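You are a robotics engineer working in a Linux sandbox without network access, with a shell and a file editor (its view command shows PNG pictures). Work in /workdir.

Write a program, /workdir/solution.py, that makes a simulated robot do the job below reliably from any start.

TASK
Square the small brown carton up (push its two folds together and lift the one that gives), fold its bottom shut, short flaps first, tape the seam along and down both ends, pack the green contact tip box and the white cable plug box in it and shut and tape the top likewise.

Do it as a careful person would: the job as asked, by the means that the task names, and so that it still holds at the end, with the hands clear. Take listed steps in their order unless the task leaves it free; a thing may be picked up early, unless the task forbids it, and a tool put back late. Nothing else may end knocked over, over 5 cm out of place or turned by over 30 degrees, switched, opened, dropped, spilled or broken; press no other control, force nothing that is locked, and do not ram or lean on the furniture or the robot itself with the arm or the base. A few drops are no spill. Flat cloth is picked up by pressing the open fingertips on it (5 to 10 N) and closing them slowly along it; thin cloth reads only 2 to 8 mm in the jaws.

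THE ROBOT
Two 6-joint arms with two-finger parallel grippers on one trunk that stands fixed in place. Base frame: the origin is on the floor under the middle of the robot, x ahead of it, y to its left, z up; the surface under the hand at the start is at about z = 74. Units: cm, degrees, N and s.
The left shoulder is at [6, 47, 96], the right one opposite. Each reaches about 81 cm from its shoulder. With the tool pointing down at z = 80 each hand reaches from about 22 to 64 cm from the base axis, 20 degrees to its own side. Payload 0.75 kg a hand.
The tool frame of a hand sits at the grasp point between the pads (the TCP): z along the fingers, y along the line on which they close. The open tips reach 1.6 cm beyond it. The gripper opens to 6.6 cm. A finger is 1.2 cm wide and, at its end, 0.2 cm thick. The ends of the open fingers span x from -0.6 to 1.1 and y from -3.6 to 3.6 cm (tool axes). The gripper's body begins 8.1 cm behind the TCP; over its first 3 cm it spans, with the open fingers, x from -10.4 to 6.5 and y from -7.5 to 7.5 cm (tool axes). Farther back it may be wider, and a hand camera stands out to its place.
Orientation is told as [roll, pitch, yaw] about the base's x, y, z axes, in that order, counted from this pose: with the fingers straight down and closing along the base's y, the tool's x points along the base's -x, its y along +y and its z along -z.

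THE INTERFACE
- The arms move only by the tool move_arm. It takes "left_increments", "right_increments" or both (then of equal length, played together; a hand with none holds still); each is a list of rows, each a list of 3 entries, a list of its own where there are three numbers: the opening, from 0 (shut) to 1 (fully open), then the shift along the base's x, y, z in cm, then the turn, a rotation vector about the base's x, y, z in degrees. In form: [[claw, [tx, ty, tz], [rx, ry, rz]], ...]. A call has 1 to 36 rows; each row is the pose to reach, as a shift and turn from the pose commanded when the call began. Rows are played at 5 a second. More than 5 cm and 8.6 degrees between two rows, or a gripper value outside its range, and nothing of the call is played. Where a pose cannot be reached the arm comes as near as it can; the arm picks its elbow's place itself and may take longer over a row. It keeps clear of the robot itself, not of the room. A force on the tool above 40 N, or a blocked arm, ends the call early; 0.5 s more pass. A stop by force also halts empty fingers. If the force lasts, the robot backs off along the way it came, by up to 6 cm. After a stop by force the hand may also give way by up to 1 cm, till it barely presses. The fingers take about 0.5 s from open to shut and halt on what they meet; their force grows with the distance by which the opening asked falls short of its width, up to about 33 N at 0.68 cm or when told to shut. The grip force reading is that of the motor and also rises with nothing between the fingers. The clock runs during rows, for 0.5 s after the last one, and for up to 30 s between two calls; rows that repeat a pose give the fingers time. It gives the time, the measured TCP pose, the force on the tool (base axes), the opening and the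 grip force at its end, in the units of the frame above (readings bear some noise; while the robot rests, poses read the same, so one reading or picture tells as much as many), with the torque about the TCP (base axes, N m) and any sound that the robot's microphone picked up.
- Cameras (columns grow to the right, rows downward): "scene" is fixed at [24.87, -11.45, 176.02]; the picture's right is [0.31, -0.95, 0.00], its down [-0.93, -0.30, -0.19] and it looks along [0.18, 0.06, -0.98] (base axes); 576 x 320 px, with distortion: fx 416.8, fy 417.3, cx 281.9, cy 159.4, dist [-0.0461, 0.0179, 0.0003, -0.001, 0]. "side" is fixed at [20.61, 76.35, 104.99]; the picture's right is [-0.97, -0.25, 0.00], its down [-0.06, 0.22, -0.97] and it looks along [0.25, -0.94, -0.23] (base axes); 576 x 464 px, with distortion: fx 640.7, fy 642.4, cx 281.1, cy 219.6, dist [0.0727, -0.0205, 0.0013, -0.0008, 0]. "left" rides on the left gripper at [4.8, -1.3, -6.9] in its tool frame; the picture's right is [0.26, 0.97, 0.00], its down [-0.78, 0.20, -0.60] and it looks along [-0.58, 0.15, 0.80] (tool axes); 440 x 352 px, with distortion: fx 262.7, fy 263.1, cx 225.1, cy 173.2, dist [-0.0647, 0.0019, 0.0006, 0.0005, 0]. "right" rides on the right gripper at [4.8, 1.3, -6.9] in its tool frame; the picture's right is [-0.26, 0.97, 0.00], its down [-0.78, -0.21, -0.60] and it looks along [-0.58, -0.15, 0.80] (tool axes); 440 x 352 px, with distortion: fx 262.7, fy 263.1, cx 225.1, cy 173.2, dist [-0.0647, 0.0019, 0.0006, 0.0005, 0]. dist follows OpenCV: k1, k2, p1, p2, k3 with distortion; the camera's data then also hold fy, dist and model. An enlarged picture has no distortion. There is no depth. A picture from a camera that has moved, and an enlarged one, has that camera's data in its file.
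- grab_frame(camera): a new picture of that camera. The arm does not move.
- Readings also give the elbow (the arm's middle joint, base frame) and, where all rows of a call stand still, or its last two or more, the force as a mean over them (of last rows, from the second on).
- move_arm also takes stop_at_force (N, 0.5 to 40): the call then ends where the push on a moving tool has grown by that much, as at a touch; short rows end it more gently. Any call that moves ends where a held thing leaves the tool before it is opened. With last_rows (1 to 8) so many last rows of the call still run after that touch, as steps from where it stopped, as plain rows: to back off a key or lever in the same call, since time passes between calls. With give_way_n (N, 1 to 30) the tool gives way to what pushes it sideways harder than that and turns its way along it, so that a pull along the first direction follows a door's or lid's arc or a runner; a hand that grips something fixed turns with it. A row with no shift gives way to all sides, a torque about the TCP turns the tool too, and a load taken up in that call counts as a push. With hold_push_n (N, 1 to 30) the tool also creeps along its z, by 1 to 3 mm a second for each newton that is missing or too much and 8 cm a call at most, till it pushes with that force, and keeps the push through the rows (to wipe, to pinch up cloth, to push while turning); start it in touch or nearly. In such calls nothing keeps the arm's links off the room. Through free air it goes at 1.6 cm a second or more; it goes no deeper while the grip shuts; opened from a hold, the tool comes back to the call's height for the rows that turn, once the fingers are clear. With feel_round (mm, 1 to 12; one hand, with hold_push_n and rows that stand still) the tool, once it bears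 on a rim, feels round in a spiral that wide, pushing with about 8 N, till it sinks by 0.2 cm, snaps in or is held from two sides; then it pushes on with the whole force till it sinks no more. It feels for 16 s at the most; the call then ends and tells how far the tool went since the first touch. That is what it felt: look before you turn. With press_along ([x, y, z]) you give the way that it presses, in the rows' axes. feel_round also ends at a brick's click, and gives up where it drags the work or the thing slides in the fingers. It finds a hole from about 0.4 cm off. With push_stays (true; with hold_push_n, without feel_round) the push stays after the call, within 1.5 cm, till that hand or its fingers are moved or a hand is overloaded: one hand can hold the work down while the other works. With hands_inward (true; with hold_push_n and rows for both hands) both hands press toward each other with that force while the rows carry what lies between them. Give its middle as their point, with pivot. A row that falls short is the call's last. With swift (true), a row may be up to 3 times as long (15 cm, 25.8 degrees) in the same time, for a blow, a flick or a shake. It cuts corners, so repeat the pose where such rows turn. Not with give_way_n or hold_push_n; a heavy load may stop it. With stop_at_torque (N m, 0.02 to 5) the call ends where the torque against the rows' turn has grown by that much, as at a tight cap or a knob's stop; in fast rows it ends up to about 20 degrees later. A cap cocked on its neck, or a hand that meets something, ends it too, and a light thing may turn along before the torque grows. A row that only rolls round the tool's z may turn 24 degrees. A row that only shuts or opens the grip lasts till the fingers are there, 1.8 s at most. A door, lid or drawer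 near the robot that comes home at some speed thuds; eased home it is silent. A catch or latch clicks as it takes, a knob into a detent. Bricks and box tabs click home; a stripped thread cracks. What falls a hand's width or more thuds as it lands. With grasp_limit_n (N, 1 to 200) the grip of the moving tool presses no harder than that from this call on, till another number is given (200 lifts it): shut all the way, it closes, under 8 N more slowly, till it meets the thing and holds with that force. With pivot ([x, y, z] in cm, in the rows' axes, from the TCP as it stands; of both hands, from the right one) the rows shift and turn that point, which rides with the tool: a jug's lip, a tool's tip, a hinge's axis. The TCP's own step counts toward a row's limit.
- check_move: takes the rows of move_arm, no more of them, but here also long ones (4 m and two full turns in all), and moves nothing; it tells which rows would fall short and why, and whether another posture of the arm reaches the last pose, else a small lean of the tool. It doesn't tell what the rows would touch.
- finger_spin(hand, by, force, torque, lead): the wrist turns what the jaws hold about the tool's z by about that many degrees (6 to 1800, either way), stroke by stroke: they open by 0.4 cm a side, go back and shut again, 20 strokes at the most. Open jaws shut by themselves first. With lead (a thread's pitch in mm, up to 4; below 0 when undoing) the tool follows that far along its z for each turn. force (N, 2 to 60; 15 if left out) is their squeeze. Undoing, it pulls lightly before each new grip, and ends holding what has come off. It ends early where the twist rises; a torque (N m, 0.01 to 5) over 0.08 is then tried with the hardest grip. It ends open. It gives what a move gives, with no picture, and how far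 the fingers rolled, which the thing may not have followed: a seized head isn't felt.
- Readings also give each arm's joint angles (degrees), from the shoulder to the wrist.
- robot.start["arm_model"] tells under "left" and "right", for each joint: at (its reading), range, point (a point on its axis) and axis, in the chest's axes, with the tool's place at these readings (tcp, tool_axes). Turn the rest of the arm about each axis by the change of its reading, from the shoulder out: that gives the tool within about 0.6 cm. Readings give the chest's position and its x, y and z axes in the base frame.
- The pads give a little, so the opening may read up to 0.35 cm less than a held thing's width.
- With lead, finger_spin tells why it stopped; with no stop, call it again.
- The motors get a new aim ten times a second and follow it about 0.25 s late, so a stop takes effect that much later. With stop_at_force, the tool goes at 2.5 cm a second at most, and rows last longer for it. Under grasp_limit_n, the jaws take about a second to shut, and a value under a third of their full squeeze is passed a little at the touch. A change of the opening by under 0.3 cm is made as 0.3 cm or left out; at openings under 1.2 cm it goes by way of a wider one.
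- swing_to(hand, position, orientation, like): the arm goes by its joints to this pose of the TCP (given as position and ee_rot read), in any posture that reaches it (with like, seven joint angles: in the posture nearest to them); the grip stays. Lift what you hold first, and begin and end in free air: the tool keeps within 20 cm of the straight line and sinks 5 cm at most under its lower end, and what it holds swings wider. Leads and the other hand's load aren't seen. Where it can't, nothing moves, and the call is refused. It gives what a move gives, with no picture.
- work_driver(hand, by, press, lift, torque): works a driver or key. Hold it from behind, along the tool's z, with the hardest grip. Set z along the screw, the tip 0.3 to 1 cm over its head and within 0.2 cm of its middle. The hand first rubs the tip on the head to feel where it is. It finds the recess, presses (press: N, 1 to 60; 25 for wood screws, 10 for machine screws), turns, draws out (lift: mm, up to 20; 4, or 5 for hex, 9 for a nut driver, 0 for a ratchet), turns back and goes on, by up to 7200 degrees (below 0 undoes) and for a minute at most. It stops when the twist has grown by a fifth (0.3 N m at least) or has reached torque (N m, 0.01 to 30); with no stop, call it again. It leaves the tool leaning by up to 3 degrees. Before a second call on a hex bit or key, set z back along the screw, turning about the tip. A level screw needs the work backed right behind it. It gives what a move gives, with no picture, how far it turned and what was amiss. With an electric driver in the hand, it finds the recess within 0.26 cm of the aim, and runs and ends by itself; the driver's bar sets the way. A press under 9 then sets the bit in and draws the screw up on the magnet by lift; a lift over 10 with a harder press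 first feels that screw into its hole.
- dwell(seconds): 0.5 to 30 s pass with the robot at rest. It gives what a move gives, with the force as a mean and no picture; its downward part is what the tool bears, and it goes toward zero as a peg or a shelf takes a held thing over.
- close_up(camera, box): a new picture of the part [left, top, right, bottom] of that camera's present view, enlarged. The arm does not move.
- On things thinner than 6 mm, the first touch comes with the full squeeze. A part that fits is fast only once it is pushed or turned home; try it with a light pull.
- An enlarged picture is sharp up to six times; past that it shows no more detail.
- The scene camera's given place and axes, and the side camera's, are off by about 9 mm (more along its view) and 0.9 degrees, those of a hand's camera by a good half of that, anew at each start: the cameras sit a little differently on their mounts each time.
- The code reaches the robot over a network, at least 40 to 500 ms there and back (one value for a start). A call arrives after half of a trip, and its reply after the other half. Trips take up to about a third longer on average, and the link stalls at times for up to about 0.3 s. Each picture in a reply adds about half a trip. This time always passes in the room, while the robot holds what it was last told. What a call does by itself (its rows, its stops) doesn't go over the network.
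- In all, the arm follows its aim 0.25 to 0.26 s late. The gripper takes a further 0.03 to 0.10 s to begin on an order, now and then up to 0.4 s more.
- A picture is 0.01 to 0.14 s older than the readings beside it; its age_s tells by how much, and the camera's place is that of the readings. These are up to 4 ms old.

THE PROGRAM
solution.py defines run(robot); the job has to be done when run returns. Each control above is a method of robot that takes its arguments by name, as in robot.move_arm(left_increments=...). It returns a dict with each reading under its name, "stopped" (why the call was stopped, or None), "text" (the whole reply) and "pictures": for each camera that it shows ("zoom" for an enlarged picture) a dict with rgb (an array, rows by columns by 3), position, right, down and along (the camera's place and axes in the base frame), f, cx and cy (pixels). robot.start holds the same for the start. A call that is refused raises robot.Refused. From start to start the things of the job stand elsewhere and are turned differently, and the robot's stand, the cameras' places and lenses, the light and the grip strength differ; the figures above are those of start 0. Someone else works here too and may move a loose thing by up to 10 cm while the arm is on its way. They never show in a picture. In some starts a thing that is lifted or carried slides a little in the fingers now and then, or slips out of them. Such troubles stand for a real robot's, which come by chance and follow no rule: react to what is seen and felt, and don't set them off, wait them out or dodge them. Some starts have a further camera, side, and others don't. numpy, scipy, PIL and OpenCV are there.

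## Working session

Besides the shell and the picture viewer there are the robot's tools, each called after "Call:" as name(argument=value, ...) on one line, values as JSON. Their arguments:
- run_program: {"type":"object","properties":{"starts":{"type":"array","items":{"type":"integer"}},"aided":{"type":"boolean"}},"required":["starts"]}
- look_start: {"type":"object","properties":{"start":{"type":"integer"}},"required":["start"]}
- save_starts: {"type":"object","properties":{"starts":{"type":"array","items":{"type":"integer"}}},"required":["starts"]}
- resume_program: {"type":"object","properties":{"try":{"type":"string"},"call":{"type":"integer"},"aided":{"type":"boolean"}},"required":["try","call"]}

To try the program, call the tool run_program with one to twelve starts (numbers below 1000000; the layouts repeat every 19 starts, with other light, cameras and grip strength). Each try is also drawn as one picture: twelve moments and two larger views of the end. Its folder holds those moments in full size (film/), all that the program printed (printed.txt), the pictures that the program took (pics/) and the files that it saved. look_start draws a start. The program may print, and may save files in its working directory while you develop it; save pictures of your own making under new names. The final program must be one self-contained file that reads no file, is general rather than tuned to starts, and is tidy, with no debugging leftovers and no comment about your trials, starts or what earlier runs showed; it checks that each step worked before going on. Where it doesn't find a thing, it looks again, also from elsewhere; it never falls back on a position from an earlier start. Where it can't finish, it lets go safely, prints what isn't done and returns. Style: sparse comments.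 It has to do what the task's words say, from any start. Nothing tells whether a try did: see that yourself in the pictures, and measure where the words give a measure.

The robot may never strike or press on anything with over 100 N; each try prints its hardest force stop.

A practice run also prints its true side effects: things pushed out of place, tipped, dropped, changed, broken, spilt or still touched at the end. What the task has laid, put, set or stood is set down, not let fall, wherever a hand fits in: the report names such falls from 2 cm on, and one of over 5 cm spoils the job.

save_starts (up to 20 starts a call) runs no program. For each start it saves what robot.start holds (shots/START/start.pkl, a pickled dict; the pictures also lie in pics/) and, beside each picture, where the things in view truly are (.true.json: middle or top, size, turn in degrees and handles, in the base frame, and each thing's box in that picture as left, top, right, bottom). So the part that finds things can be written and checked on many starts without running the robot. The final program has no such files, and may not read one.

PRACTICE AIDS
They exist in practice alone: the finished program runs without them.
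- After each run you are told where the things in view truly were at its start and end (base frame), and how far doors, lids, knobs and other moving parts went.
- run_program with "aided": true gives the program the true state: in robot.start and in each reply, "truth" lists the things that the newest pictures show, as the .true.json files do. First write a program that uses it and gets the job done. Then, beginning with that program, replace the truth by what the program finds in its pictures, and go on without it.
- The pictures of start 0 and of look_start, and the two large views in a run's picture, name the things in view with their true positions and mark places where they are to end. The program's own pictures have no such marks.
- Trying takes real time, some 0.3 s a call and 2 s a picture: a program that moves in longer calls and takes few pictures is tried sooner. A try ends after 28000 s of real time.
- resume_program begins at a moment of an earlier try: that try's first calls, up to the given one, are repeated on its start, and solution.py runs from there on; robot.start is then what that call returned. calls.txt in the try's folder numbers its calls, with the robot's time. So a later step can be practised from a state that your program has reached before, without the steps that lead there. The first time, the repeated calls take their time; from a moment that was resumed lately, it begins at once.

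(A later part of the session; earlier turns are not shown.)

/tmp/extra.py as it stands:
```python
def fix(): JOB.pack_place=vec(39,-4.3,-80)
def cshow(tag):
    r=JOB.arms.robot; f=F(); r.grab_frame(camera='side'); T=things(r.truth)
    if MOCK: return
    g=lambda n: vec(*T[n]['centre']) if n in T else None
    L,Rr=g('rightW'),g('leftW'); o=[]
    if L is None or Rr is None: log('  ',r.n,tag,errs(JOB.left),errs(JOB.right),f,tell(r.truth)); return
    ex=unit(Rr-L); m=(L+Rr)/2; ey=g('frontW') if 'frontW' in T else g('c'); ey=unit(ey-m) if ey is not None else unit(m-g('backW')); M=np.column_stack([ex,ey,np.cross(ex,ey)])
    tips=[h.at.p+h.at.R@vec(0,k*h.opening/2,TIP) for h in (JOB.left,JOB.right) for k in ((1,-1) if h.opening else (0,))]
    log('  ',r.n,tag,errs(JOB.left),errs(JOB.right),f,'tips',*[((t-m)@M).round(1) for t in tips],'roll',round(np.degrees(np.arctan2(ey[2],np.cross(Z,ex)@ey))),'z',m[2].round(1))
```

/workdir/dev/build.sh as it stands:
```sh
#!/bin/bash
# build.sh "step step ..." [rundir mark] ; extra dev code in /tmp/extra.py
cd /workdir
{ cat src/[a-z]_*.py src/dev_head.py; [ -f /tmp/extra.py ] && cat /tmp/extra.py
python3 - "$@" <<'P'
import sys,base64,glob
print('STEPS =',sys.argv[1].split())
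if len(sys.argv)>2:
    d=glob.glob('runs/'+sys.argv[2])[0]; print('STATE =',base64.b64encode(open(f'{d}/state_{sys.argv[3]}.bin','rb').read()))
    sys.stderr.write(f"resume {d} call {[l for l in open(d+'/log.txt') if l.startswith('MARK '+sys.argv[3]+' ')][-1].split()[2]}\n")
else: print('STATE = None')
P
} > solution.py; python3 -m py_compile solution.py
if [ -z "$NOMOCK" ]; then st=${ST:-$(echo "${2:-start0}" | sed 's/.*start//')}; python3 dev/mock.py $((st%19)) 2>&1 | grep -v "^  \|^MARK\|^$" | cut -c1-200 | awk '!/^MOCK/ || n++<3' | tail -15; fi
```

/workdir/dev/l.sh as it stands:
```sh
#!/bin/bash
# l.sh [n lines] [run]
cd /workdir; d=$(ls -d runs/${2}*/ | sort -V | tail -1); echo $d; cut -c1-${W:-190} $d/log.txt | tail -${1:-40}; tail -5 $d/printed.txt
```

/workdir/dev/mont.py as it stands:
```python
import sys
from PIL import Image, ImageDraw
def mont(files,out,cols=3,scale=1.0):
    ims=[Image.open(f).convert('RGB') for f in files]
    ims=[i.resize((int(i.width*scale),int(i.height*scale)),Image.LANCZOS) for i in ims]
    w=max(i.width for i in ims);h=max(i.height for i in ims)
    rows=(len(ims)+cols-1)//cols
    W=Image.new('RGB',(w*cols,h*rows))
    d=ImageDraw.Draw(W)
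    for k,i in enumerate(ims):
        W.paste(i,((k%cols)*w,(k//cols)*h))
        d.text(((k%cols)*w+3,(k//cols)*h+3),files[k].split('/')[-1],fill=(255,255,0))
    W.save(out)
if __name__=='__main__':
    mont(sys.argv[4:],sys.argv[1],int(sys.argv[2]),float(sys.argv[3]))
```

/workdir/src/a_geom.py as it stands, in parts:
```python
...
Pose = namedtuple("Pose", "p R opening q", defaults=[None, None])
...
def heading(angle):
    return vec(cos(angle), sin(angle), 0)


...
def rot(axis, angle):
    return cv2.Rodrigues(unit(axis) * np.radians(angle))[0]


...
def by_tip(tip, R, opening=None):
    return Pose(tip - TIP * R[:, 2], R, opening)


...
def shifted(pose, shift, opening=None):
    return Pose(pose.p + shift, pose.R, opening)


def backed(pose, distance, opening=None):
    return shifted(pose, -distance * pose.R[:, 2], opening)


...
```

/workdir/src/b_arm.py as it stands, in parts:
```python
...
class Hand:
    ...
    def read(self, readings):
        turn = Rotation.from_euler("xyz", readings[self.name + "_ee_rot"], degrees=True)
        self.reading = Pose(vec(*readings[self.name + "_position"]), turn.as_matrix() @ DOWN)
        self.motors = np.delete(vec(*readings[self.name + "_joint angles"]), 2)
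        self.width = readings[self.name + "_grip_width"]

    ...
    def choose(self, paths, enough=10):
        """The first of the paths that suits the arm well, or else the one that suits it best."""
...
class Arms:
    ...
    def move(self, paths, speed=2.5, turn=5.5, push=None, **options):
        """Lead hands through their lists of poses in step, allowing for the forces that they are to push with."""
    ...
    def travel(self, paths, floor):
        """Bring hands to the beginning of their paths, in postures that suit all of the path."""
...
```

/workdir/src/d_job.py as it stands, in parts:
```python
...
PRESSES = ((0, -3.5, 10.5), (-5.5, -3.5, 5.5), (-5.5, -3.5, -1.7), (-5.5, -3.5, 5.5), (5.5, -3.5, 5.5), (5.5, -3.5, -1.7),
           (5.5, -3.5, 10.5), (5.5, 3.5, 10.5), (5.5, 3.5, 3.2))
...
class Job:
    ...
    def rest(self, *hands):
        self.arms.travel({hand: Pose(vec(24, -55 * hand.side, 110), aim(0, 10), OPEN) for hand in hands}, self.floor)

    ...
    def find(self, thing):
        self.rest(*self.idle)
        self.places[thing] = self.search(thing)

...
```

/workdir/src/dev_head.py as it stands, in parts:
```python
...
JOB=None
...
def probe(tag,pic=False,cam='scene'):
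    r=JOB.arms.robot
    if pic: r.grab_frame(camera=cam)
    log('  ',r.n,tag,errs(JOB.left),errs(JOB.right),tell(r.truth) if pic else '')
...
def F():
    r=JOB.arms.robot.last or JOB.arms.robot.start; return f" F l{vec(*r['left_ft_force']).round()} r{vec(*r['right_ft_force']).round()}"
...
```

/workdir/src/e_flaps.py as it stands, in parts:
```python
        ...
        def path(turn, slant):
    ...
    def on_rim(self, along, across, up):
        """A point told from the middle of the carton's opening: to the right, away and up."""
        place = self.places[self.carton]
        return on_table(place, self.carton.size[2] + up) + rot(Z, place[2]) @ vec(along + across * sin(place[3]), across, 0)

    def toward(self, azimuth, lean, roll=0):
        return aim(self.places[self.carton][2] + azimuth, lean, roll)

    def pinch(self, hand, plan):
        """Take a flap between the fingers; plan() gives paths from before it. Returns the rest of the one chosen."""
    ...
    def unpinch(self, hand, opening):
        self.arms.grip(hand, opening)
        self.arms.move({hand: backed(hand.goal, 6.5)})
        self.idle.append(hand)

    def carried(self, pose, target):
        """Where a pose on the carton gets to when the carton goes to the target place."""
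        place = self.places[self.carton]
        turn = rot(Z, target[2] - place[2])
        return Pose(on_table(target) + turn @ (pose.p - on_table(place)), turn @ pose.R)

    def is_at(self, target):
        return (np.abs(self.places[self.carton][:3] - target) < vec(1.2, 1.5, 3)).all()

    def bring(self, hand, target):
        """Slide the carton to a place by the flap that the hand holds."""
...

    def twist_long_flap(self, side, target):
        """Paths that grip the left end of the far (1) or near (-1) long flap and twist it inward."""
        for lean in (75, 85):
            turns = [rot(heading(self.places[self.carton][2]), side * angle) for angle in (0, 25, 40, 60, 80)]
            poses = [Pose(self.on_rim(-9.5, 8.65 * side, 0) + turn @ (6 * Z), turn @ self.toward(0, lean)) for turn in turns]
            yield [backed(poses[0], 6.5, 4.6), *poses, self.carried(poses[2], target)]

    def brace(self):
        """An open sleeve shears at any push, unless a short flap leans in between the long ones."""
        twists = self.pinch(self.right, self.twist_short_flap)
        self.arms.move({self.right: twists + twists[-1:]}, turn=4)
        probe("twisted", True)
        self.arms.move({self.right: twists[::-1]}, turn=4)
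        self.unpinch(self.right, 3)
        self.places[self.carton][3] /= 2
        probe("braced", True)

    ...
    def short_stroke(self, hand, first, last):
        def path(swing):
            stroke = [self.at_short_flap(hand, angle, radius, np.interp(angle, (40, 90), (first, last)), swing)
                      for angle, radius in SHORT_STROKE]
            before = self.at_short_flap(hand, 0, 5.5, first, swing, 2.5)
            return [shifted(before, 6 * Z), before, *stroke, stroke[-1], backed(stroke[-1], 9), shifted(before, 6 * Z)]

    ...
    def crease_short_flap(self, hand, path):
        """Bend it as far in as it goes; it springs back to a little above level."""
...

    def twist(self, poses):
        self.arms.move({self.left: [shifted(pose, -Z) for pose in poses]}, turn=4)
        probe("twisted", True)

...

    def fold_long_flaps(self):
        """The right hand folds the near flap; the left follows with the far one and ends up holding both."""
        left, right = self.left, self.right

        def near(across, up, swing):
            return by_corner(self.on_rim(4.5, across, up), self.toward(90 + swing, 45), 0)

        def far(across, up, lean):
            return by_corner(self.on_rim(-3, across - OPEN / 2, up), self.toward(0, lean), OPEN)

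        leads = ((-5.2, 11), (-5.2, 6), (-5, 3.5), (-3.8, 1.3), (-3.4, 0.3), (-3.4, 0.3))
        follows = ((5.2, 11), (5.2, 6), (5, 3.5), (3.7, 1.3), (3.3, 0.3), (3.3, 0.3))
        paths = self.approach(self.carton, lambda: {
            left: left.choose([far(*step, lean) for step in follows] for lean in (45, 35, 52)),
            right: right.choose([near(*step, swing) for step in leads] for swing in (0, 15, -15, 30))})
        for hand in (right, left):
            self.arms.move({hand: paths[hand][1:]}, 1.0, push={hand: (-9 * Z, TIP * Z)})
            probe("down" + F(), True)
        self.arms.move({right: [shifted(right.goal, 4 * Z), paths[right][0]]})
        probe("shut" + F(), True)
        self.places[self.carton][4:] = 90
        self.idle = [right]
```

```bash
cd /workdir; W=220 dev/l.sh 40; ls runs/082_start0 runs/082_start0/film | head -40
```

```text
runs/082_start0/
  see 372 green 1 [  35.6   23.7 -103.1] [ 0.2 -0.2 -0.1]
   378 lifted 4.96 l[0.21 0.07 0.16] r[-0.31  0.14 -0.14] 
  see 381 carto 2 [ 39.2  -4.5 -79.6  -0.1   0.8   0.7   0.2] [ 0.1 -0.4 -0.6]
   384 entry F l[-6.  8. -2.] r[ 2. -1.  1.] l[ 0.03  0.01 -0.06] r[-0.35  0.12 -0.11] W89.9 backB:90 c:[30.6, -5.8, 79.2] y101.0 t90 frontB:90 leftB:90 rightB:90
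   386 entry F l[ 1. -2. -1.] r[ 1. -0.  0.] l[ 0.04  0.19 -0.2 ] r[-0.38  0.14 -0.11] W89.9 backB:90 c:[30.6, -5.8, 79.2] y101.0 t90 frontB:90 leftB:90 rightB:90
   388 down F l[-7.  8. 10.] r[ 2. -0.  0.] l[ 0.15  0.24 -0.17] r[-0.4   0.15 -0.08] W89.9 backB:90 c:[31.0, -6.2, 79.2] y101.0 t90 frontB:90 leftB:90 rightB:90
   391 out F l[-1.  1. -3.] r[ 2. -1.  0.] l[ 0.22  0.1  -1.11] r[-0.42  0.16 -0.13] W89.9 backB:90 c:[31.0, -6.2, 79.2] y101.0 t90 frontB:90 leftB:90 rightB:90
{'name': 'green contact tip box', 'centre': [43.1, -3.8, 76.5], 'size': [10.0, 5.0, 3.5], 'yaw': 103.0, 'tilt': 0, 'foot_top_z': [74.7, 78.2]}
  see 393 white 1 [ 53.1  21.3 -14.4] [ 0.1 -0.3 -0.4]
   399 lifted 5.45 l[-0.01 -0.34  0.41] r[-0.44  0.17 -0.1 ] 
  see 402 carto 2 [ 39.7  -4.9 -79.7  -0.    1.2   0.7   0.2] [ 0.1 -0.4 -0.7]
   405 entry F l[-4.  6. -2.] r[ 1. -0. -0.] l[ 0.05 -0.12  0.09] r[-0.46  0.18 -0.07] W89.9 backB:90 c:[31.0, -6.2, 79.2] y101.0 t90 frontB:90 leftB:90 rightB:90
   407 entry F l[-7.  8. -0.] r[ 1. -0.  0.] l[ 0.18 -0.11  0.04] r[-0.46  0.18 -0.07] W89.9 backB:90 c:[31.0, -6.2, 79.2] y101.0 t90 frontB:90 leftB:90 rightB:90
   409 down F l[ 1.  3. 15.] r[ 0. -1.  0.] l[0.2  0.14 0.19] r[-0.46  0.18 -0.07] W89.9 backB:90 c:[31.0, -6.2, 79.2] y101.0 t90 frontB:90 leftB:90 rightB:90
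   412 out F l[ 8. -9.  2.] r[ 0. -0. -0.] l[-0.12 -0.17 -1.26] r[-0.46  0.18 -0.07] W89.9 backB:90 c:[31.4, -6.4, 79.2] y101.0 t90 frontB:90 leftB:90 rightB:90
{'name': 'white cable plug box', 'centre': [36.2, -5.8, 77.0], 'size': [12.5, 5.5, 4.5], 'yaw': -80.0, 'tilt': 0, 'foot_top_z': [74.7, 79.2]}
  see 414 carto 1 None near [ 40.  -5. -80.  -0.   1.   1.   0.] 
  see 417 carto 2 [ 39.9  -5.1 -79.7   0.1  -0.1  -0.    0.2] [ 0.  -0.4 -0.7]
MARK pack 417
runs/082_start0:
calls.txt
film
film.png
loc_381.pkl
loc_402.pkl
loc_414.pkl
loc_417.pkl
log.txt
pics
printed.txt
solution.py
state_pack.bin

runs/082_start0/film:
00_633s.png
01_654s.png
02_654s.png
03_656s.png
04_656s.png
05_683s.png
06_683s.png
07_685s.png
08_685s.png
09_701s.png
10_701s.png
11_701s.png
```

View /workdir/runs/082_start0/film.png

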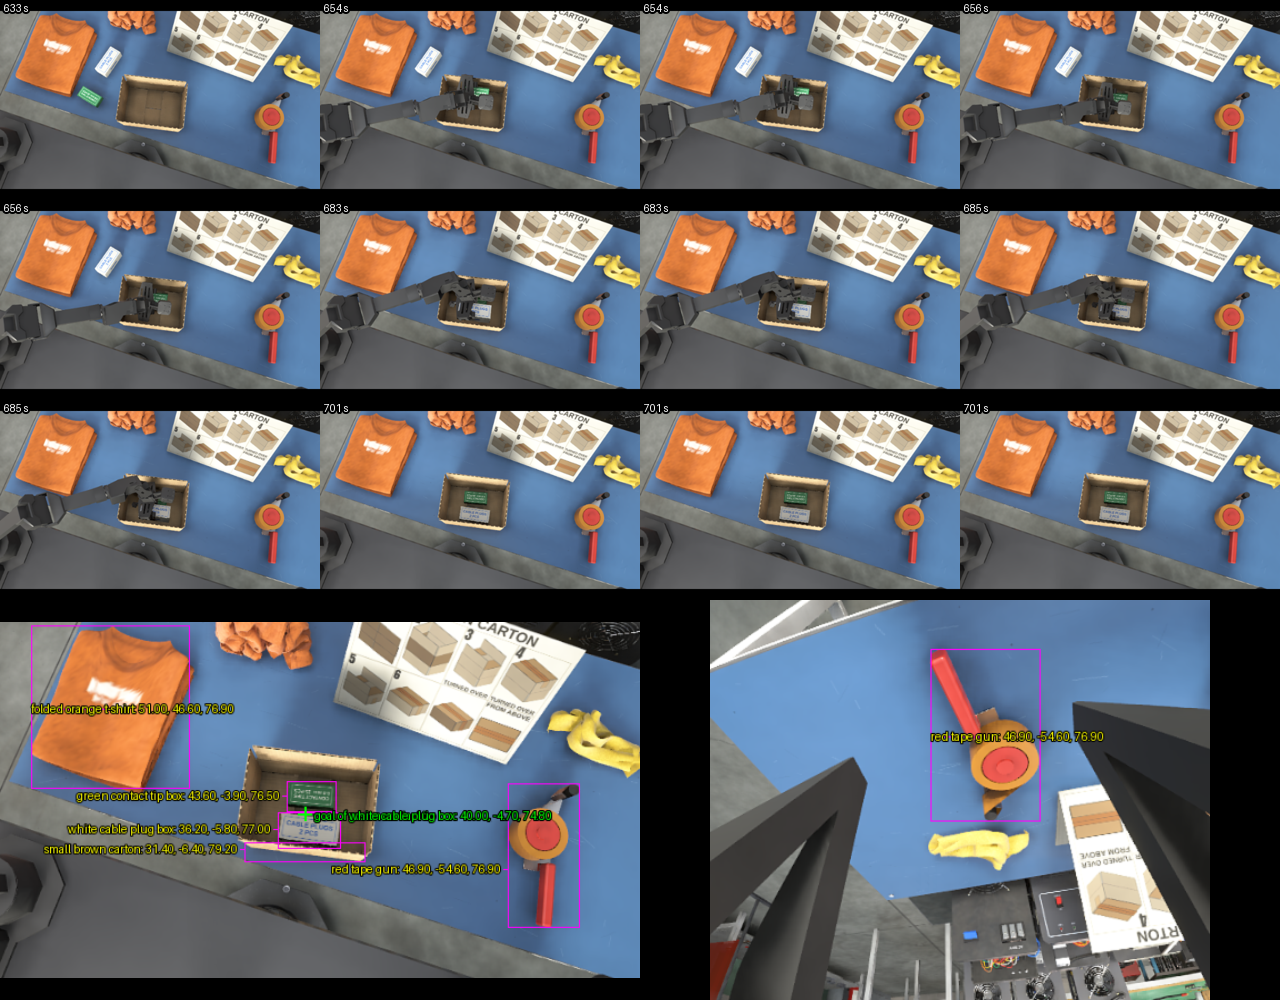

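```bash
cd /workdir; python3 - <<'P'
s=open('src/e_flaps.py').read()
s=s.replace('''    def brace(self):''','''    def shift_carton(self, target):
        self.find(self.carton)
        if not self.is_at(target):
            self.pinch(self.left, lambda: ([*path[:2], self.carried(path[1], target)] for path in self.twist_long_flap(1, target)))
            self.bring(self.left, target)
            self.unpinch(self.left, 3)

    def brace(self):''')
open('src/e_flaps.py','w').write(s)
P
cat dev/mock.py | head -70; dev/build.sh "shift_carton(work_place) crease_left_flap crease_flaps fold_long_flaps take_gun lay_tape anchor lay_tape2 put_gun_back" 082_start0 pack
```

```text
"""mock.py start : dry run of solution.py on ideal arms with a flat-shaded static world"""
import sys,os,pickle,json,glob
os.makedirs('/tmp/mock',exist_ok=True); os.chdir('/tmp/mock'); open('log.txt','w')
exec(open('/workdir/dev/env.py').read())
class Mock:
    class Refused(Exception): pass
    def __init__(s,st):
        s.start=pickle.load(open(f'/workdir/shots/{st}/start.pkl','rb')); s.T=tr(st); s.n=0
        s.h={n:Hand(n,s.start) for n in('left','right')}; s.p={n:h.reading for n,h in s.h.items()}; s.w={n:6.6 for n in s.h}; s.q={n:h.motors for n,h in s.h.items()}
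        s.start['truth']=list(s.T.values()); s.rows=0; s.held={}; s.gun=0; s.trace=[]
        s.mount={n:(s.p[n].R.T@View(s.start['pictures'][n]).axes,(View(s.start['pictures'][n]).position-s.p[n].p)@s.p[n].R) for n in s.h}
        s.world=[(c,(205,170,125)) for c in FLAT.at(flat(s.T))]+[(t.at([*s.T[t.name]['centre'][:2],s.T[t.name]['yaw']])[0],c) for t,c in((GREEN_BOX,(60,160,90)),(WHITE_BOX,(235,235,235)))]
        g=s.T.get('red tape gun') or {'centre':[46,-55,77],'yaw':5}; c=vec(*g['centre'])+rot(Z,g['yaw'])@vec(3.45,1.07,0)
        s.world+=[(k,(200,50,50)) for k in GUN.at([c[0],c[1],g['yaw']])]
    def reply(s):
        r={'stopped':None,'text':'','pictures':{}}
        for n,h in s.h.items():
            r[n+'_position']=s.p[n].p; r[n+'_ee_rot']=Rotation.from_matrix(s.p[n].R@DOWN.T).as_euler('xyz',degrees=True)
            r[n+'_joint angles']=np.insert(s.q[n],2,0); r[n+'_grip_width']=s.w[n]; r[n+'_ft_force']=np.zeros(3); r[n+'_moment']=np.zeros(3); r[n+'_finger_force']=0
        return r
    def move_arm(s,**k):
        for n,h in s.h.items():
            rows=k.get(n+'_increments')
            if not rows: continue
            assert 1<=len(rows)<=36; last=p0=s.p[n]; s.rows+=len(rows)
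            for c,t,r in rows:
                P=Pose(p0.p+t,from_rotvec(r)@p0.R); assert steps_between(last,P,5,8.6)==1 and 0<=c<=1.0001; q=h.solve(P,s.q[n]); s.q[n]=s.q[n] if q is None else q
                if q is None or (q<LIMITS[:,0]).any() or (q>LIMITS[:,1]).any(): open('log.txt','a').write(f'MOCK {n} bad pose {P.p} q {q}\n')
                last=P
            s.p[n]=last; s.w[n]=c*6.6
            for i,t in((6,GREEN_BOX),(7,WHITE_BOX)):
                sol,col=s.world[i]
                if s.held.get(i,(None,))[0]==n:
                    s.world[i]=(s.held[i][1]@last.R.T+last.p,col)
                    if c*6.6>t.size[1]: del s.held[i]
                    else: s.w[n]=t.size[1]-.2
                elif c==0 and np.linalg.norm(sol.mean(0)-last.p)<3: s.held[i]=(n,(sol-last.p)@last.R); s.w[n]=t.size[1]-.2
            if s.w[n]==0 and n=='right' and np.linalg.norm(s.world[-1][0].mean(0)-last.p)<6: s.gun=1
            if c>.5 and n=='right': s.gun=0
            if s.gun and n=='right': s.w[n]=2.17
            if s.w[n]==0: s.w[n]=0.26
        return s.reply()
    def swing_to(s,hand,position,orientation,like):
        s.p[hand]=Pose(vec(*position),Rotation.from_euler('xyz',orientation,degrees=True).as_matrix()@DOWN); s.q[hand]=s.h[hand].solve(s.p[hand],np.delete(like,2)); return s.reply()
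    def dwell(s,**k): return s.reply()
    def pic(s,cam,box=None):
        p=dict(s.start['pictures'][cam])
        if cam in s.h:
            A=s.p[cam].R@s.mount[cam][0]; p.update(right=A[:,0],down=A[:,1],along=A[:,2],position=s.p[cam].p+s.p[cam].R@s.mount[cam][1])
        if box is not None:
            k=min(576/(box[2]-box[0]),320/(box[3]-box[1])); p.update(f=p['f']*k,fy=None,dist=None,cx=288+(p['cx']-(box[0]+box[2])/2)*k,cy=160+(p['cy']-(box[1]+box[3])/2)*k)
        v=View(p); im=np.zeros_like(p['rgb']); im[:]=(85,120,165)
        im=cv2.resize(im,None,fx=4,fy=4)
        for sol,c in s.world: cv2.fillConvexPoly(im,cv2.convexHull((((v.project(sol)+.5)*4-.5)*16).astype(np.int32)),c,cv2.LINE_8,4)
        p['rgb']=cv2.resize(im,v.size,interpolation=cv2.INTER_AREA); return p
    def grab_frame(s,camera): return {'pictures':{camera:s.pic(camera)},'text':'','truth':list(s.T.values())}
    def close_up(s,camera,box): return {'pictures':{'zoom':s.pic(camera,box)},'text':'','truth':list(s.T.values())}
if __name__=='__main__':
    for st in sys.argv[1:]:
        G={'MOCK':True,'__name__':'solution'}; exec(open('/workdir/solution.py').read(),G); m=Mock(int(st))
        if G.get('STATE'):
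            j=G['restore'](m,G['base64'].b64decode(G['STATE']))
            for i,t in ((6,'GREEN_BOX'),(7,'WHITE_BOX')): m.world[i]=(G[t].at(j.places[G[t]])[0],m.world[i][1])
            for h in (j.left,j.right): m.p[h.name]=h.command; m.q[h.name]=h.motors
        G['run'](m); open('log.txt','a').write(f'== {st} rows {m.rows}\n')
    print(open('log.txt').read())
== 0 rows 1194resume runs/082_start0 call 417
```

Call:
resume_program(try="082_start0", call=417, aided=true)

```text
start 0: the program ran to its end; ended at 716 s after 10 calls; force stops 0; side effects: sp carton right top is still touched; picture: runs/083_start0/film.png
truly, at the start (base frame, cm): small brown carton middle [46.1, -7.1, 74.2], turned -90.0 degrees; green contact tip box middle [40.8, 17.8, 75.7], turned 77.0 degrees; small brown carton inside top [41.7, -7.1, 82.8], turned -90.0 degrees; white cable plug box middle [56.5, 21.0, 76.2], turned -20.0 degrees; small brown carton left bottom flap middle [37.1, -3.7, 74.9], turned to 0.0 degrees (shut 90.0, open 0.0); small brown carton left wall middle [46.1, -3.6, 74.9], turned to 2.0 degrees (shut 90.0, open 0.0); small brown carton front bottom flap middle [36.8, -7.2, 74.2], turned to 0.0 degrees (shut 90.0, open 0.0); small brown carton back bottom flap middle [36.9, -24.2, 75.2], turned to 0.0 degrees (shut 90.0, open 0.0); small brown carton left top flap middle [55.1, -3.5, 74.9], turned to 0.0 degrees (shut 90.0, open 0.0); folded orange t-shirt middle [51.0, 46.6, 76.9], turned -89.0 degrees; folded orange t-shirt middle [51.6, 45.8, 74.9], turned -91.0 degrees; small brown carton back wall middle [46.3, -24.1, 75.2], turned to 178.0 degrees (shut 90.0, open 0.0); small brown carton front top flap middle [55.5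, -7.1, 74.2], turned to 0.0 degrees (shut 90.0, open 0.0)
truly, at the end (base frame, cm): small brown carton middle [31.6, -9.3, 79.2], turned 95.0 degrees; green contact tip box middle [43.9, -8.2, 76.5], turned 97.0 degrees; small brown carton inside top [40.2, -8.6, 74.8], turned 95.0 degrees; white cable plug box middle [36.4, -9.3, 77.0], turned -86.0 degrees; small brown carton right top flap middle [39.3, 3.4, 88.2], turned to 2.0 degrees (shut 90.0, open 0.0); small brown carton right wall middle [39.3, 3.5, 79.2], turned to 89.9 degrees (shut 90.0, open 0.0); small brown carton back top flap middle [48.8, -7.9, 88.6], turned to 0.5 degrees (shut 90.0, open 0.0); small brown carton back wall middle [48.9, -7.9, 79.2], turned to 90.1 degrees (shut 90.0, open 0.0); small brown carton right bottom flap middle [39.6, -0.8, 74.5], turned to 89.8 degrees (shut 90.0, open 0.0); small brown carton front top flap middle [31.5, -9.4, 88.6], turned to -1.4 degrees (shut 90.0, open 0.0); small brown carton back bottom flap middle [44.6, -8.3, 74.2], turned to 90.0 degrees (shut 90.0, open 0.0); small brown carton front bottom flap middle [35.9, -9.0, 74.2], turned to 90.0 degrees (shut 90.0, open 0.0); small brown carton left top flap middle [41.2, -20.8, 88.2], turned to 0.0 degrees (shut 90.0, open 0.0); small brown carton left bottom flap middle [40.9, -16.5, 74.5], turned to 89.8 degrees (shut 90.0, open 0.0); small brown carton left wall middle [41.2, -20.8, 79.2], turned to 89.9 degrees (shut 90.0, open 0.0); orange t-shirt middle [80.7, 20.8, 78.4], its own corners (two of the hem, then the upper outer ends) [[71.3, 20.0, 74.3], [81.7, 22.7, 74.2], [72.6, 7.9, 75.2], [73.8, 26.7, 74.1]], the middle of its top edge [91.7, 17.6, 74.4], 12% lying open
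truly, parts that move: small brown carton left bottom flap turns from 90 (shut) to 0 (open) degrees: 0 at the start, 0 to 89.9 on the way, 89.8 at the end; small brown carton left wall turns from 90 (shut) to 0 (open) degrees: 2 at the start, 2 to 89.9 on the way, 89.9 at the end; small brown carton front bottom flap turns from 90 (shut) to 0 (open) degrees: 0 at the start, 0 to 90.2 on the way, 90 at the end; small brown carton back bottom flap turns from 90 (shut) to 0 (open) degrees: 0 at the start, 0 to 90 on the way, 90 at the end; small brown carton left top flap turns from 90 (shut) to 0 (open) degrees: 0 at the start, 0 to 0 on the way, 0 at the end; small brown carton back wall turns from 90 (shut) to 0 (open) degrees: 178 at the start, 90.1 to 178 on the way, 90.1 at the end; small brown carton front top flap turns from 90 (shut) to 0 (open) degrees: 0 at the start, -1.4 to 0 on the way, -1.4 at the end; small brown carton right top flap turns from 90 (shut) to 0 (open) degrees: -0 at the start, -0 to 6.8 on the way, 2 at the end
```

```bash
cd /workdir; W=220 dev/l.sh 40; ls runs/083_start0/pics; python3 dev/mont.py m1.png 2 1 runs/083_start0/pics/*.png runs/083_start0/film/11*
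```

```text
runs/083_start0/
  see 420 carto 2 [ 40.   -5.1 -79.7  -0.1   0.2  -0.    0.1] [ 0.  -0.4 -0.7]
  see 423 carto 2 [ 40.   -5.1 -79.7  -0.    0.8  -0.    0.1] [ 0.1 -0.4 -0.7]
FAILED missed the flap
479_zoom.json
479_zoom.png
481_scene.json
481_scene.png
482_zoom.json
482_zoom.png
484_left.json
484_left.png
485_zoom.json
485_zoom.png
```

View /workdir/m1.png

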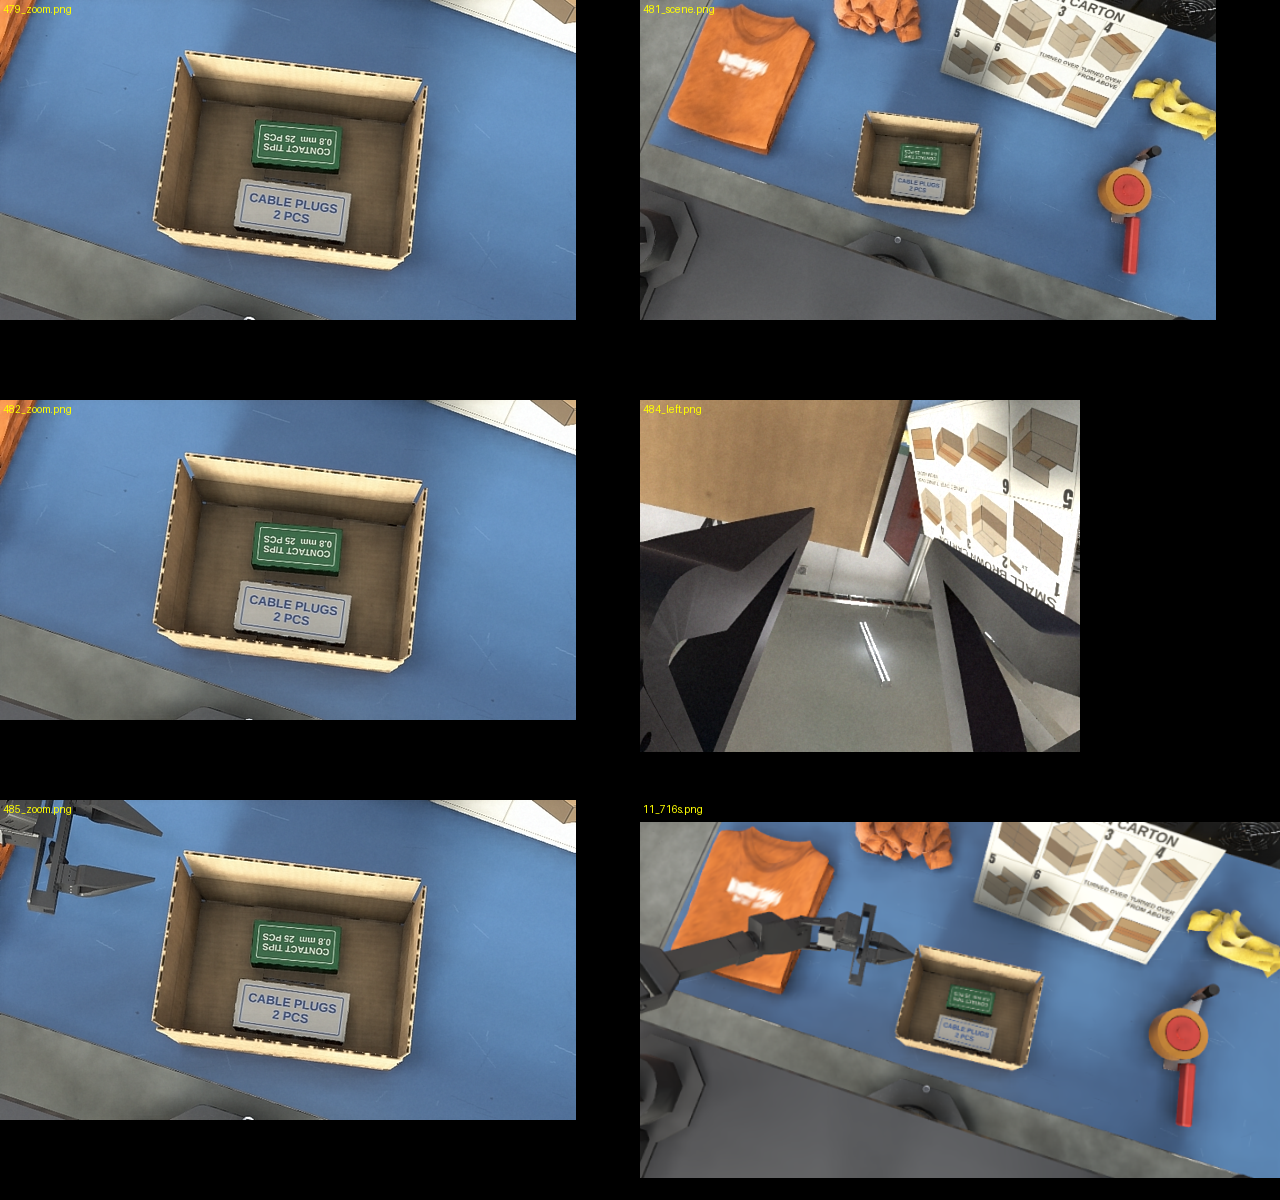

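```bash
cd /workdir; python3 - <<'P'
s=open('src/e_flaps.py').read()
a=s.index('    def shift_carton'); b=s.index('    def brace')
s=s[:a]+s[b:]
a=s.index('    def twist_long_flap'); b=s.index('    def brace')
s=s[:a]+'''    def about_crease(self, side, pose, angle):
        """A pose turned inward about the crease of the far (1) or near (-1) long flap."""
        crease, turn = self.on_rim(0, 8.65 * side, 0), rot(heading(self.places[self.carton][2]), side * angle)
        return Pose(crease + turn @ (pose.p - crease), turn @ pose.R)

    def pinch_long_flap(self, side, target):
        """The left hand takes a long flap by its left end, in a way that lets it twist it and slide the carton."""
        def paths():
            for lean in (75, 85):
                grip = Pose(self.on_rim(-9.5, 8.65 * side, 6), self.toward(0, lean))
                twists = [self.about_crease(side, grip, angle) for angle in (0, 40, 80, 40)]
                moved = [self.carried(pose, target) for pose in twists]
                yield [backed(grip, 6.5, 4.6), *([grip, *moved] if side > 0 else [*twists, moved[-1]])]

        self.pinch(self.left, paths)

'''+s[b:]
a=s.index('    def twist(self'); b=s.index('    def fold_long_flaps')
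s=s[:a]+'''    def twist(self, side, grip, *angles):
        self.arms.move({self.left: [shifted(self.about_crease(side, grip, angle), -Z) for angle in angles]}, turn=4)
        probe("twisted", True)

    def crease_flaps(self):
        """A long flap only passes over the short ones while they are held level."""
        left, right = self.left, self.right

        def presses(tilt):
            R = rot(heading(self.places[self.carton][2] + 90), tilt) @ self.toward(-90, 0)
            return [by_tip(self.on_rim(*point), R, 0) for point in PRESSES]

        self.find(self.carton)
        self.pinch_long_flap(1, self.work_place)
        self.bring(left, self.work_place)
        grip = left.goal
        path = self.short_stroke(right, 6, 3.5)
        self.arms.travel({right: path}, self.floor)
        self.crease_short_flap(right, path)
        start, *tucks, clear, above, hold = path = right.choose(map(presses, (10, 20, 0, 30)))
        self.arms.travel({right: path}, self.floor)
        self.twist(1, grip, 25)
        self.arms.move({right: tucks}, 1.5)
        self.twist(1, grip, 40)
        self.arms.move({right: [clear, above]})
        self.twist(1, grip, 60, 80, 80, 60)
        self.arms.move({right: hold}, 1.5)
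        self.idle.remove(right)
        self.unpinch(left, 2)
        self.places[self.carton][4:] = 58, 0, 88

        self.pinch_long_flap(-1, self.tape_place)
        grip = left.goal
        self.twist(-1, grip, 25, 40, 60, 80, 80, 60)
        self.arms.move({right: above, left: self.about_crease(-1, grip, 40)})
        self.idle.append(right)
        self.rest(right)
        self.places[self.carton][4:6] = 35
        self.bring(left, self.tape_place)
        self.unpinch(left, 2)
        probe("let go", True)

'''+s[b:]
open('src/e_flaps.py','w').write(s)
P
dev/build.sh "crease_left_flap crease_flaps fold_long_flaps take_gun lay_tape anchor lay_tape2 put_gun_back" 082_start0 pack
```

```text
== 0 rows 1122resume runs/082_start0 call 417
```

Call:
resume_program(try="082_start0", call=417, aided=true)

```text
start 0: the program ran to its end; ended at 791 s after 47 calls; force stops 0; side effects: sp carton back top is still touched; picture: runs/084_start0/film.png
truly, at the start (base frame, cm): small brown carton middle [46.1, -7.1, 74.2], turned -90.0 degrees; green contact tip box middle [40.8, 17.8, 75.7], turned 77.0 degrees; small brown carton inside top [41.7, -7.1, 82.8], turned -90.0 degrees; white cable plug box middle [56.5, 21.0, 76.2], turned -20.0 degrees; small brown carton left bottom flap middle [37.1, -3.7, 74.9], turned to 0.0 degrees (shut 90.0, open 0.0); small brown carton left wall middle [46.1, -3.6, 74.9], turned to 2.0 degrees (shut 90.0, open 0.0); small brown carton front bottom flap middle [36.8, -7.2, 74.2], turned to 0.0 degrees (shut 90.0, open 0.0); small brown carton back bottom flap middle [36.9, -24.2, 75.2], turned to 0.0 degrees (shut 90.0, open 0.0); small brown carton left top flap middle [55.1, -3.5, 74.9],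 turned to 0.0 degrees (shut 90.0, open 0.0); folded orange t-shirt middle [51.0, 46.6, 76.9], turned -89.0 degrees; folded orange t-shirt middle [51.6, 45.8, 74.9], turned -91.0 degrees; small brown carton back wall middle [46.3, -24.1, 75.2], turned to 178.0 degrees (shut 90.0, open 0.0); small brown carton front top flap middle [55.5, -7.1, 74.2], turned to 0.0 degrees (shut 90.0, open 0.0)
truly, at the end (base frame, cm): small brown carton middle [31.9, -21.2, 79.2], turned 126.0 degrees; green contact tip box middle [42.0, -14.1, 76.5], turned 129.0 degrees; small brown carton inside top [38.9, -16.1, 74.8], turned 126.0 degrees; white cable plug box middle [36.0, -18.8, 77.0], turned -54.0 degrees; small brown carton right top flap middle [34.1, -9.7, 85.8], turned to 64.8 degrees (shut 90.0, open 0.0); small brown carton back top flap middle [45.7, -11.8, 88.6], turned to 8.9 degrees (shut 90.0, open 0.0); small brown carton left top flap middle [43.8, -22.7, 84.4], turned to 84.0 degrees (shut 90.0, open 0.0); small brown carton right wall middle [32.0, -6.4, 79.2], turned to 91.5 degrees (shut 90.0, open 0.0); small brown carton back wall middle [46.2, -11.4, 79.2], turned to 88.5 degrees (shut 90.0, open 0.0); small brown carton front top flap middle [31.8, -21.3, 88.6], turned to -1.3 degrees (shut 90.0, open 0.0); small brown carton right bottom flap middle [34.4, -10.0, 74.5], turned to 89.7 degrees (shut 90.0, open 0.0); small brown carton left wall middle [46.2, -26.2, 79.2], turned to 91.5 degrees (shut 90.0, open 0.0); small brown carton back bottom flap middle [42.7, -14.0, 74.2], turned to 90.0 degrees (shut 90.0, open 0.0); small brown carton left bottom flap middle [43.8, -22.6, 74.5], turned to 89.7 degrees (shut 90.0, open 0.0); small brown carton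 front bottom flap middle [35.4, -18.7, 74.2], turned to 90.0 degrees (shut 90.0, open 0.0); carton leaflet middle [75.2, -23.2, 87.3], turned -93.0 degrees
truly, parts that move: small brown carton left bottom flap turns from 90 (shut) to 0 (open) degrees: 0 at the start, 0 to 89.8 on the way, 89.7 at the end; small brown carton left wall turns from 90 (shut) to 0 (open) degrees: 2 at the start, 2 to 91.5 on the way, 91.5 at the end; small brown carton front bottom flap turns from 90 (shut) to 0 (open) degrees: 0 at the start, 0 to 90.1 on the way, 90 at the end; small brown carton back bottom flap turns from 90 (shut) to 0 (open) degrees: 0 at the start, 0 to 90 on the way, 90 at the end; small brown carton left top flap turns from 90 (shut) to 0 (open) degrees: 0 at the start, 0 to 118.9 on the way, 84 at the end; small brown carton back wall turns from 90 (shut) to 0 (open) degrees: 178 at the start, 88.5 to 178 on the way, 88.5 at the end; small brown carton front top flap turns from 90 (shut) to 0 (open) degrees: 0 at the start, -1.4 to 0 on the way, -1.3 at the end; small brown carton right top flap turns from 90 (shut) to 0 (open) degrees: -0 at the start, -0 to 119.2 on the way, 64.8 at the end
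```

```bash
cd /workdir; W=260 dev/l.sh 40; ls runs/084_start0/pics/*.png | wc -l; python3 dev/mont.py m1.png 3 0.75 $(ls runs/084_start0/pics/*.png | tail -8) runs/084_start0/film/11*
```

```text
runs/084_start0/
  see 421 carto 3 [ 40.   -5.1 -79.9  -0.5   0.7  -0.    0.1] [ 0.  -0.4 -0.9]
   425  F l[-4.  7.  5.] r[-2. -5.  2.] l[0.48 0.02 0.32] r[ 0.41  0.06 -0.17] W89.9 backB:90 c:[31.4, -6.7, 79.2] y101.0 t90 frontB:90 leftB:90 leftT:2 rightB:90 rightT:60
   427  F l[-0. -1.  8.] r[-3. -4.  2.] l[-0.04 -0.27  0.43] r[ 0.45  0.13 -0.14] W89.9 backB:90 c:[31.4, -6.7, 79.2] y101.0 t90 frontB:90 leftB:90 leftT:2 rightB:90 rightT:119
   429  F l[-1.  0. -3.] r[-3. -2.  2.] l[ 0.17 -0.04 -0.25] r[ 0.35  0.25 -0.14] W89.9 backB:90 c:[31.2, -6.1, 79.2] y101.0 t90 frontB:90 leftB:90 rightB:90 rightT:62
MARK crease_left_flap 430
  see 433 carto 2 [ 39.7  -4.6 -79.7  -0.1   0.3  -0.   -0.5] [ 0.  -0.1 -0.7]
  see 438 carto 2 [ 39.8  -4.9 -79.8  -0.2   0.5  -0.    2. ] [ 0.1 -0.5 -0.8]
   443 pinched 0.26 l[-0.01  0.02  0.32] r[-0.52 -0.02 -0.15] W89.9 backB:90 c:[31.1, -6.1, 79.2] y101.0 t90 frontB:90 leftB:90 rightB:90 rightT:62
  see 444 carto 1 [ 39.7  -4.6 -79.7  -0.3   0.5  -0.   -0.4] [ 0.  -0.2 -0.7]
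  see 446 carto 1 [ 38.9 -15.  -67.1   0.1   0.2  -0.    1.9] [-0.1 -0.3 -0.1]
   450  F l[-4.  5.  1.] r[ 8. -1.  5.] l[ 0.04 -0.13  0.28] r[ 0.41 -0.21 -0.04] W89.9 backB:90 c:[30.5, -18.0, 79.2] y112.0 t90 frontB:90 leftB:90 leftT:64 rightB:90 rightT:62
   452  F l[-2.  4. -0.] r[1. 2. 7.] l[ 0.05 -0.11  0.25] r[-0.26  0.33  0.18] W89.9 backB:90 c:[30.5, -18.0, 79.2] y112.0 t90 frontB:90 leftB:90 leftT:119 rightB:90 rightT:62
   454  F l[-3.  3.  0.] r[-7. -1. -0.] l[ 0.05 -0.11  0.25] r[-0.07 -0.27 -0.13] W89.9 backB:90 c:[30.5, -18.1, 79.2] y112.0 t90 frontB:90 leftB:90 leftT:62 rightB:90 rightT:62
   459 twisted l[0.5  0.01 1.73] r[-0.21  0.27 -0.43] W89.9 backB:90 backT:5 c:[31.2, -20.1, 79.2] y119.0 t90 frontB:90 leftB:90 leftT:62 rightB:90 rightT:62
   462 twisted l[ 0.56 -0.17  2.4 ] r[-0.14  0.3   0.08] W91.3 backB:90 backT:8 c:[31.7, -21.0, 79.2] y124.0 t90 frontB:90 leftB:90 leftT:95 rightB:90 rightT:64
  >> 464 stopped in row 5 (left hand): the arm was blocked; the commanded pose is now the measured one
FAILED the arm was stopped: stopped in row 5 (left hand): the arm was blocked; the commanded pose is now the measured one
19
```

View /workdir/m1.png

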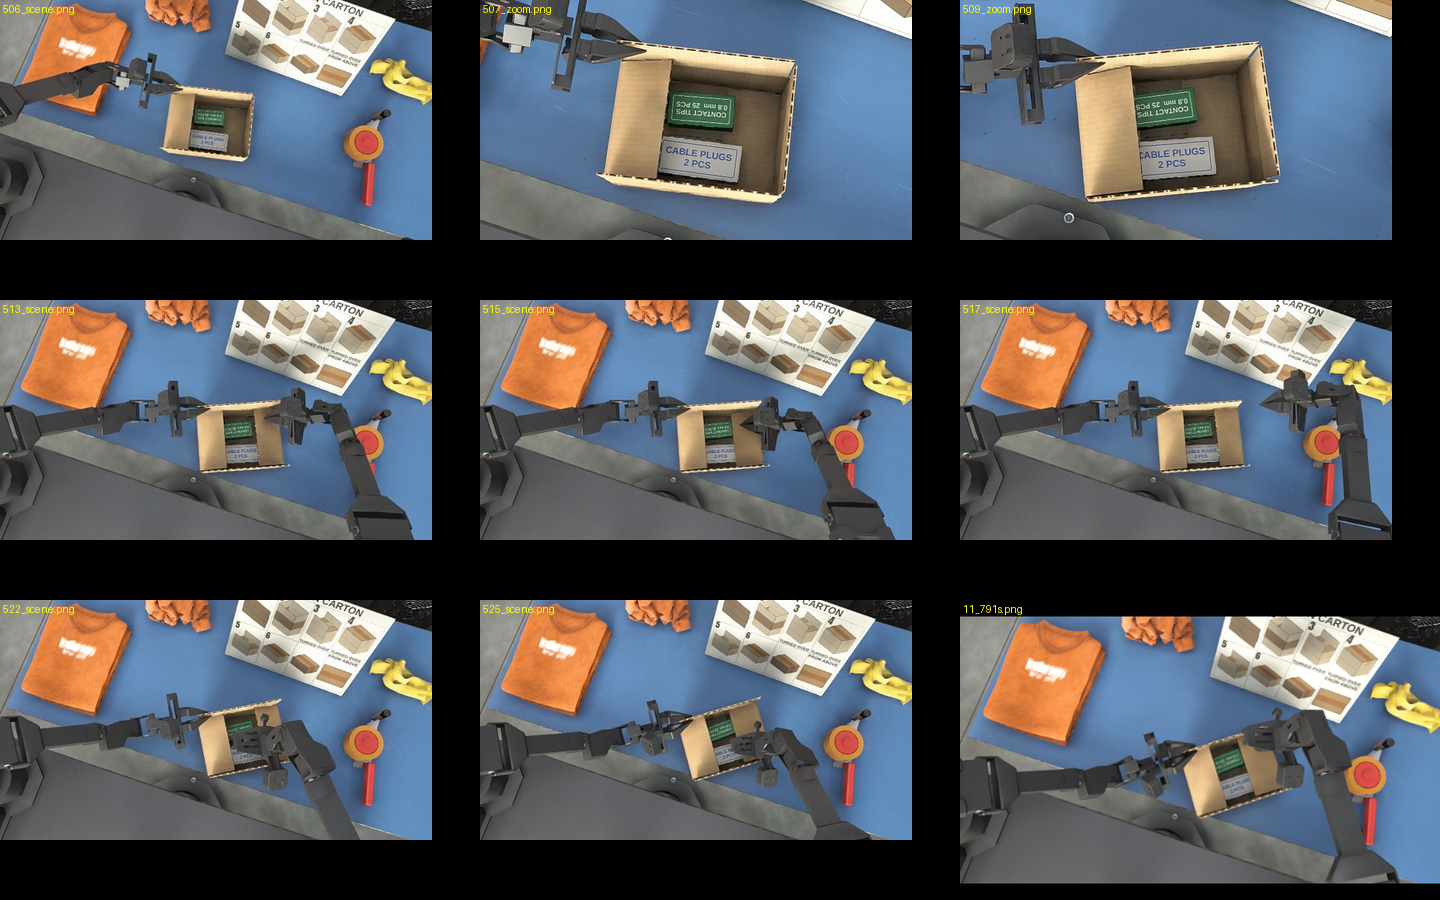

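```bash
cd /workdir; grep -h "twisted\|let go\|pinched" runs/066_start0/log.txt | cut -c1-220; cat runs/084_start0/calls.txt | sed -n 450,462p | cut -c1-150
```

```text
   195 pinched 0.23 l[0.33 0.24 0.14] r[-0.18  0.18  0.87] W87.4 c:[45.1, -8.6, 87.6] y112.0 t90 rightB:60
   209 twisted l[0.53 0.21 1.56] r[-0.09  0.08 -0.33] W89.8 backT:4 c:[44.4, -8.9, 87.7] y118.0 t90 frontB:5 leftB:62 rightB:60
   212 twisted l[-0.19 -0.41  1.62] r[-0.19  0.57  0.05] W92.1 c:[44.5, -8.9, 87.6] y118.0 t90 frontB:30 leftB:98 rightB:88
   215 twisted l[0.17 0.   1.06] r[ 0.19 -0.24 -0.19] W92.0 c:[45.3, -8.6, 87.8] y115.0 t90 frontB:60 frontT:4 leftB:87 rightB:89
   226 pinched 0.26 l[-0.29 -0.09  0.22] r[ 0.07 -0.   -0.18] W91.9 c:[44.9, -8.5, 87.6] y115.0 t90 frontB:63 leftB:87 rightB:89
   228 twisted l[-0.34 -0.27  0.95] r[ 0.27 -0.16 -0.2 ] W91.1 backB:61 c:[44.9, -8.7, 87.7] y116.0 t90 frontB:64 leftB:89 rightB:89
   238 let go l[-0.16 -0.22  0.  ] r[-0.28  0.12 -0.07] W89.9 backB:34 c:[45.4, -9.5, 87.6] y131.0 t90 frontB:34 leftB:86 rightB:86
450 759.5 s grab_frame
451 761.5 s move_arm
452 761.6 s grab_frame
453 763.8 s move_arm
454 763.9 s grab_frame
455 770.1 s move_arm
456 771.5 s swing_to
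457 777.6 s move_arm
458 779.7 s move_arm
459 779.8 s grab_frame
460 786.0 s move_arm
461 787.5 s move_arm
462 787.5 s grab_frame
```

```bash
cd /workdir; cat >> /tmp/extra.py <<'P'
def presses(tilt,P=PRESSES):
    self=JOB
    R = rot(heading(self.places[self.carton][2] + 90), tilt) @ self.toward(-90, 0)
    return [by_tip(self.on_rim(*point), R, 0) for point in P]
def ready():
    self=JOB; left,right=self.left,self.right
    self.find(self.carton)
    self.pinch_long_flap(1, self.work_place)
    self.bring(left, self.work_place)
    self.gp=tuple(left.goal)
    path = self.short_stroke(right, 6, 3.5)
    self.arms.travel({right: path}, self.floor)
    self.crease_short_flap(right, path)
    self.arms.travel({right: right.choose(map(presses, (10, 20, 0, 30)))}, self.floor)
def pr(tag): probe(f"{tag} w{JOB.left.width}"+F(),True)
def tw(a,b,dz=0):
    self=JOB; g=Pose(*self.gp); P=self.about_crease(1,g,a); 
    self.arms.move({self.left:[Pose(P.p-dz*Z,self.about_crease(1,g,b).R)]*2},turn=4); pr(f'tw{a},{b}')
def tip(*pts,tag=''):
    self=JOB; self.arms.move({self.right:[by_tip(self.on_rim(*p),self.right.goal.R,0) for p in pts]},1.5); pr(tag or str(pts[-1]))
def exp():
    tw(10,25)
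    for k in range(2):
        for s in (-1,1):
            tip((5.5*s,-3.5,5.5),(5.5*s,-3.5,-1.7)); tip((5.5*s,-3.5,5.5))
        tw(14+6*k,32+8*k)
P
dev/build.sh "ready exp" 084_start0 crease_left_flap
```

```text
== 0 rows 324resume runs/084_start0 call 430
```

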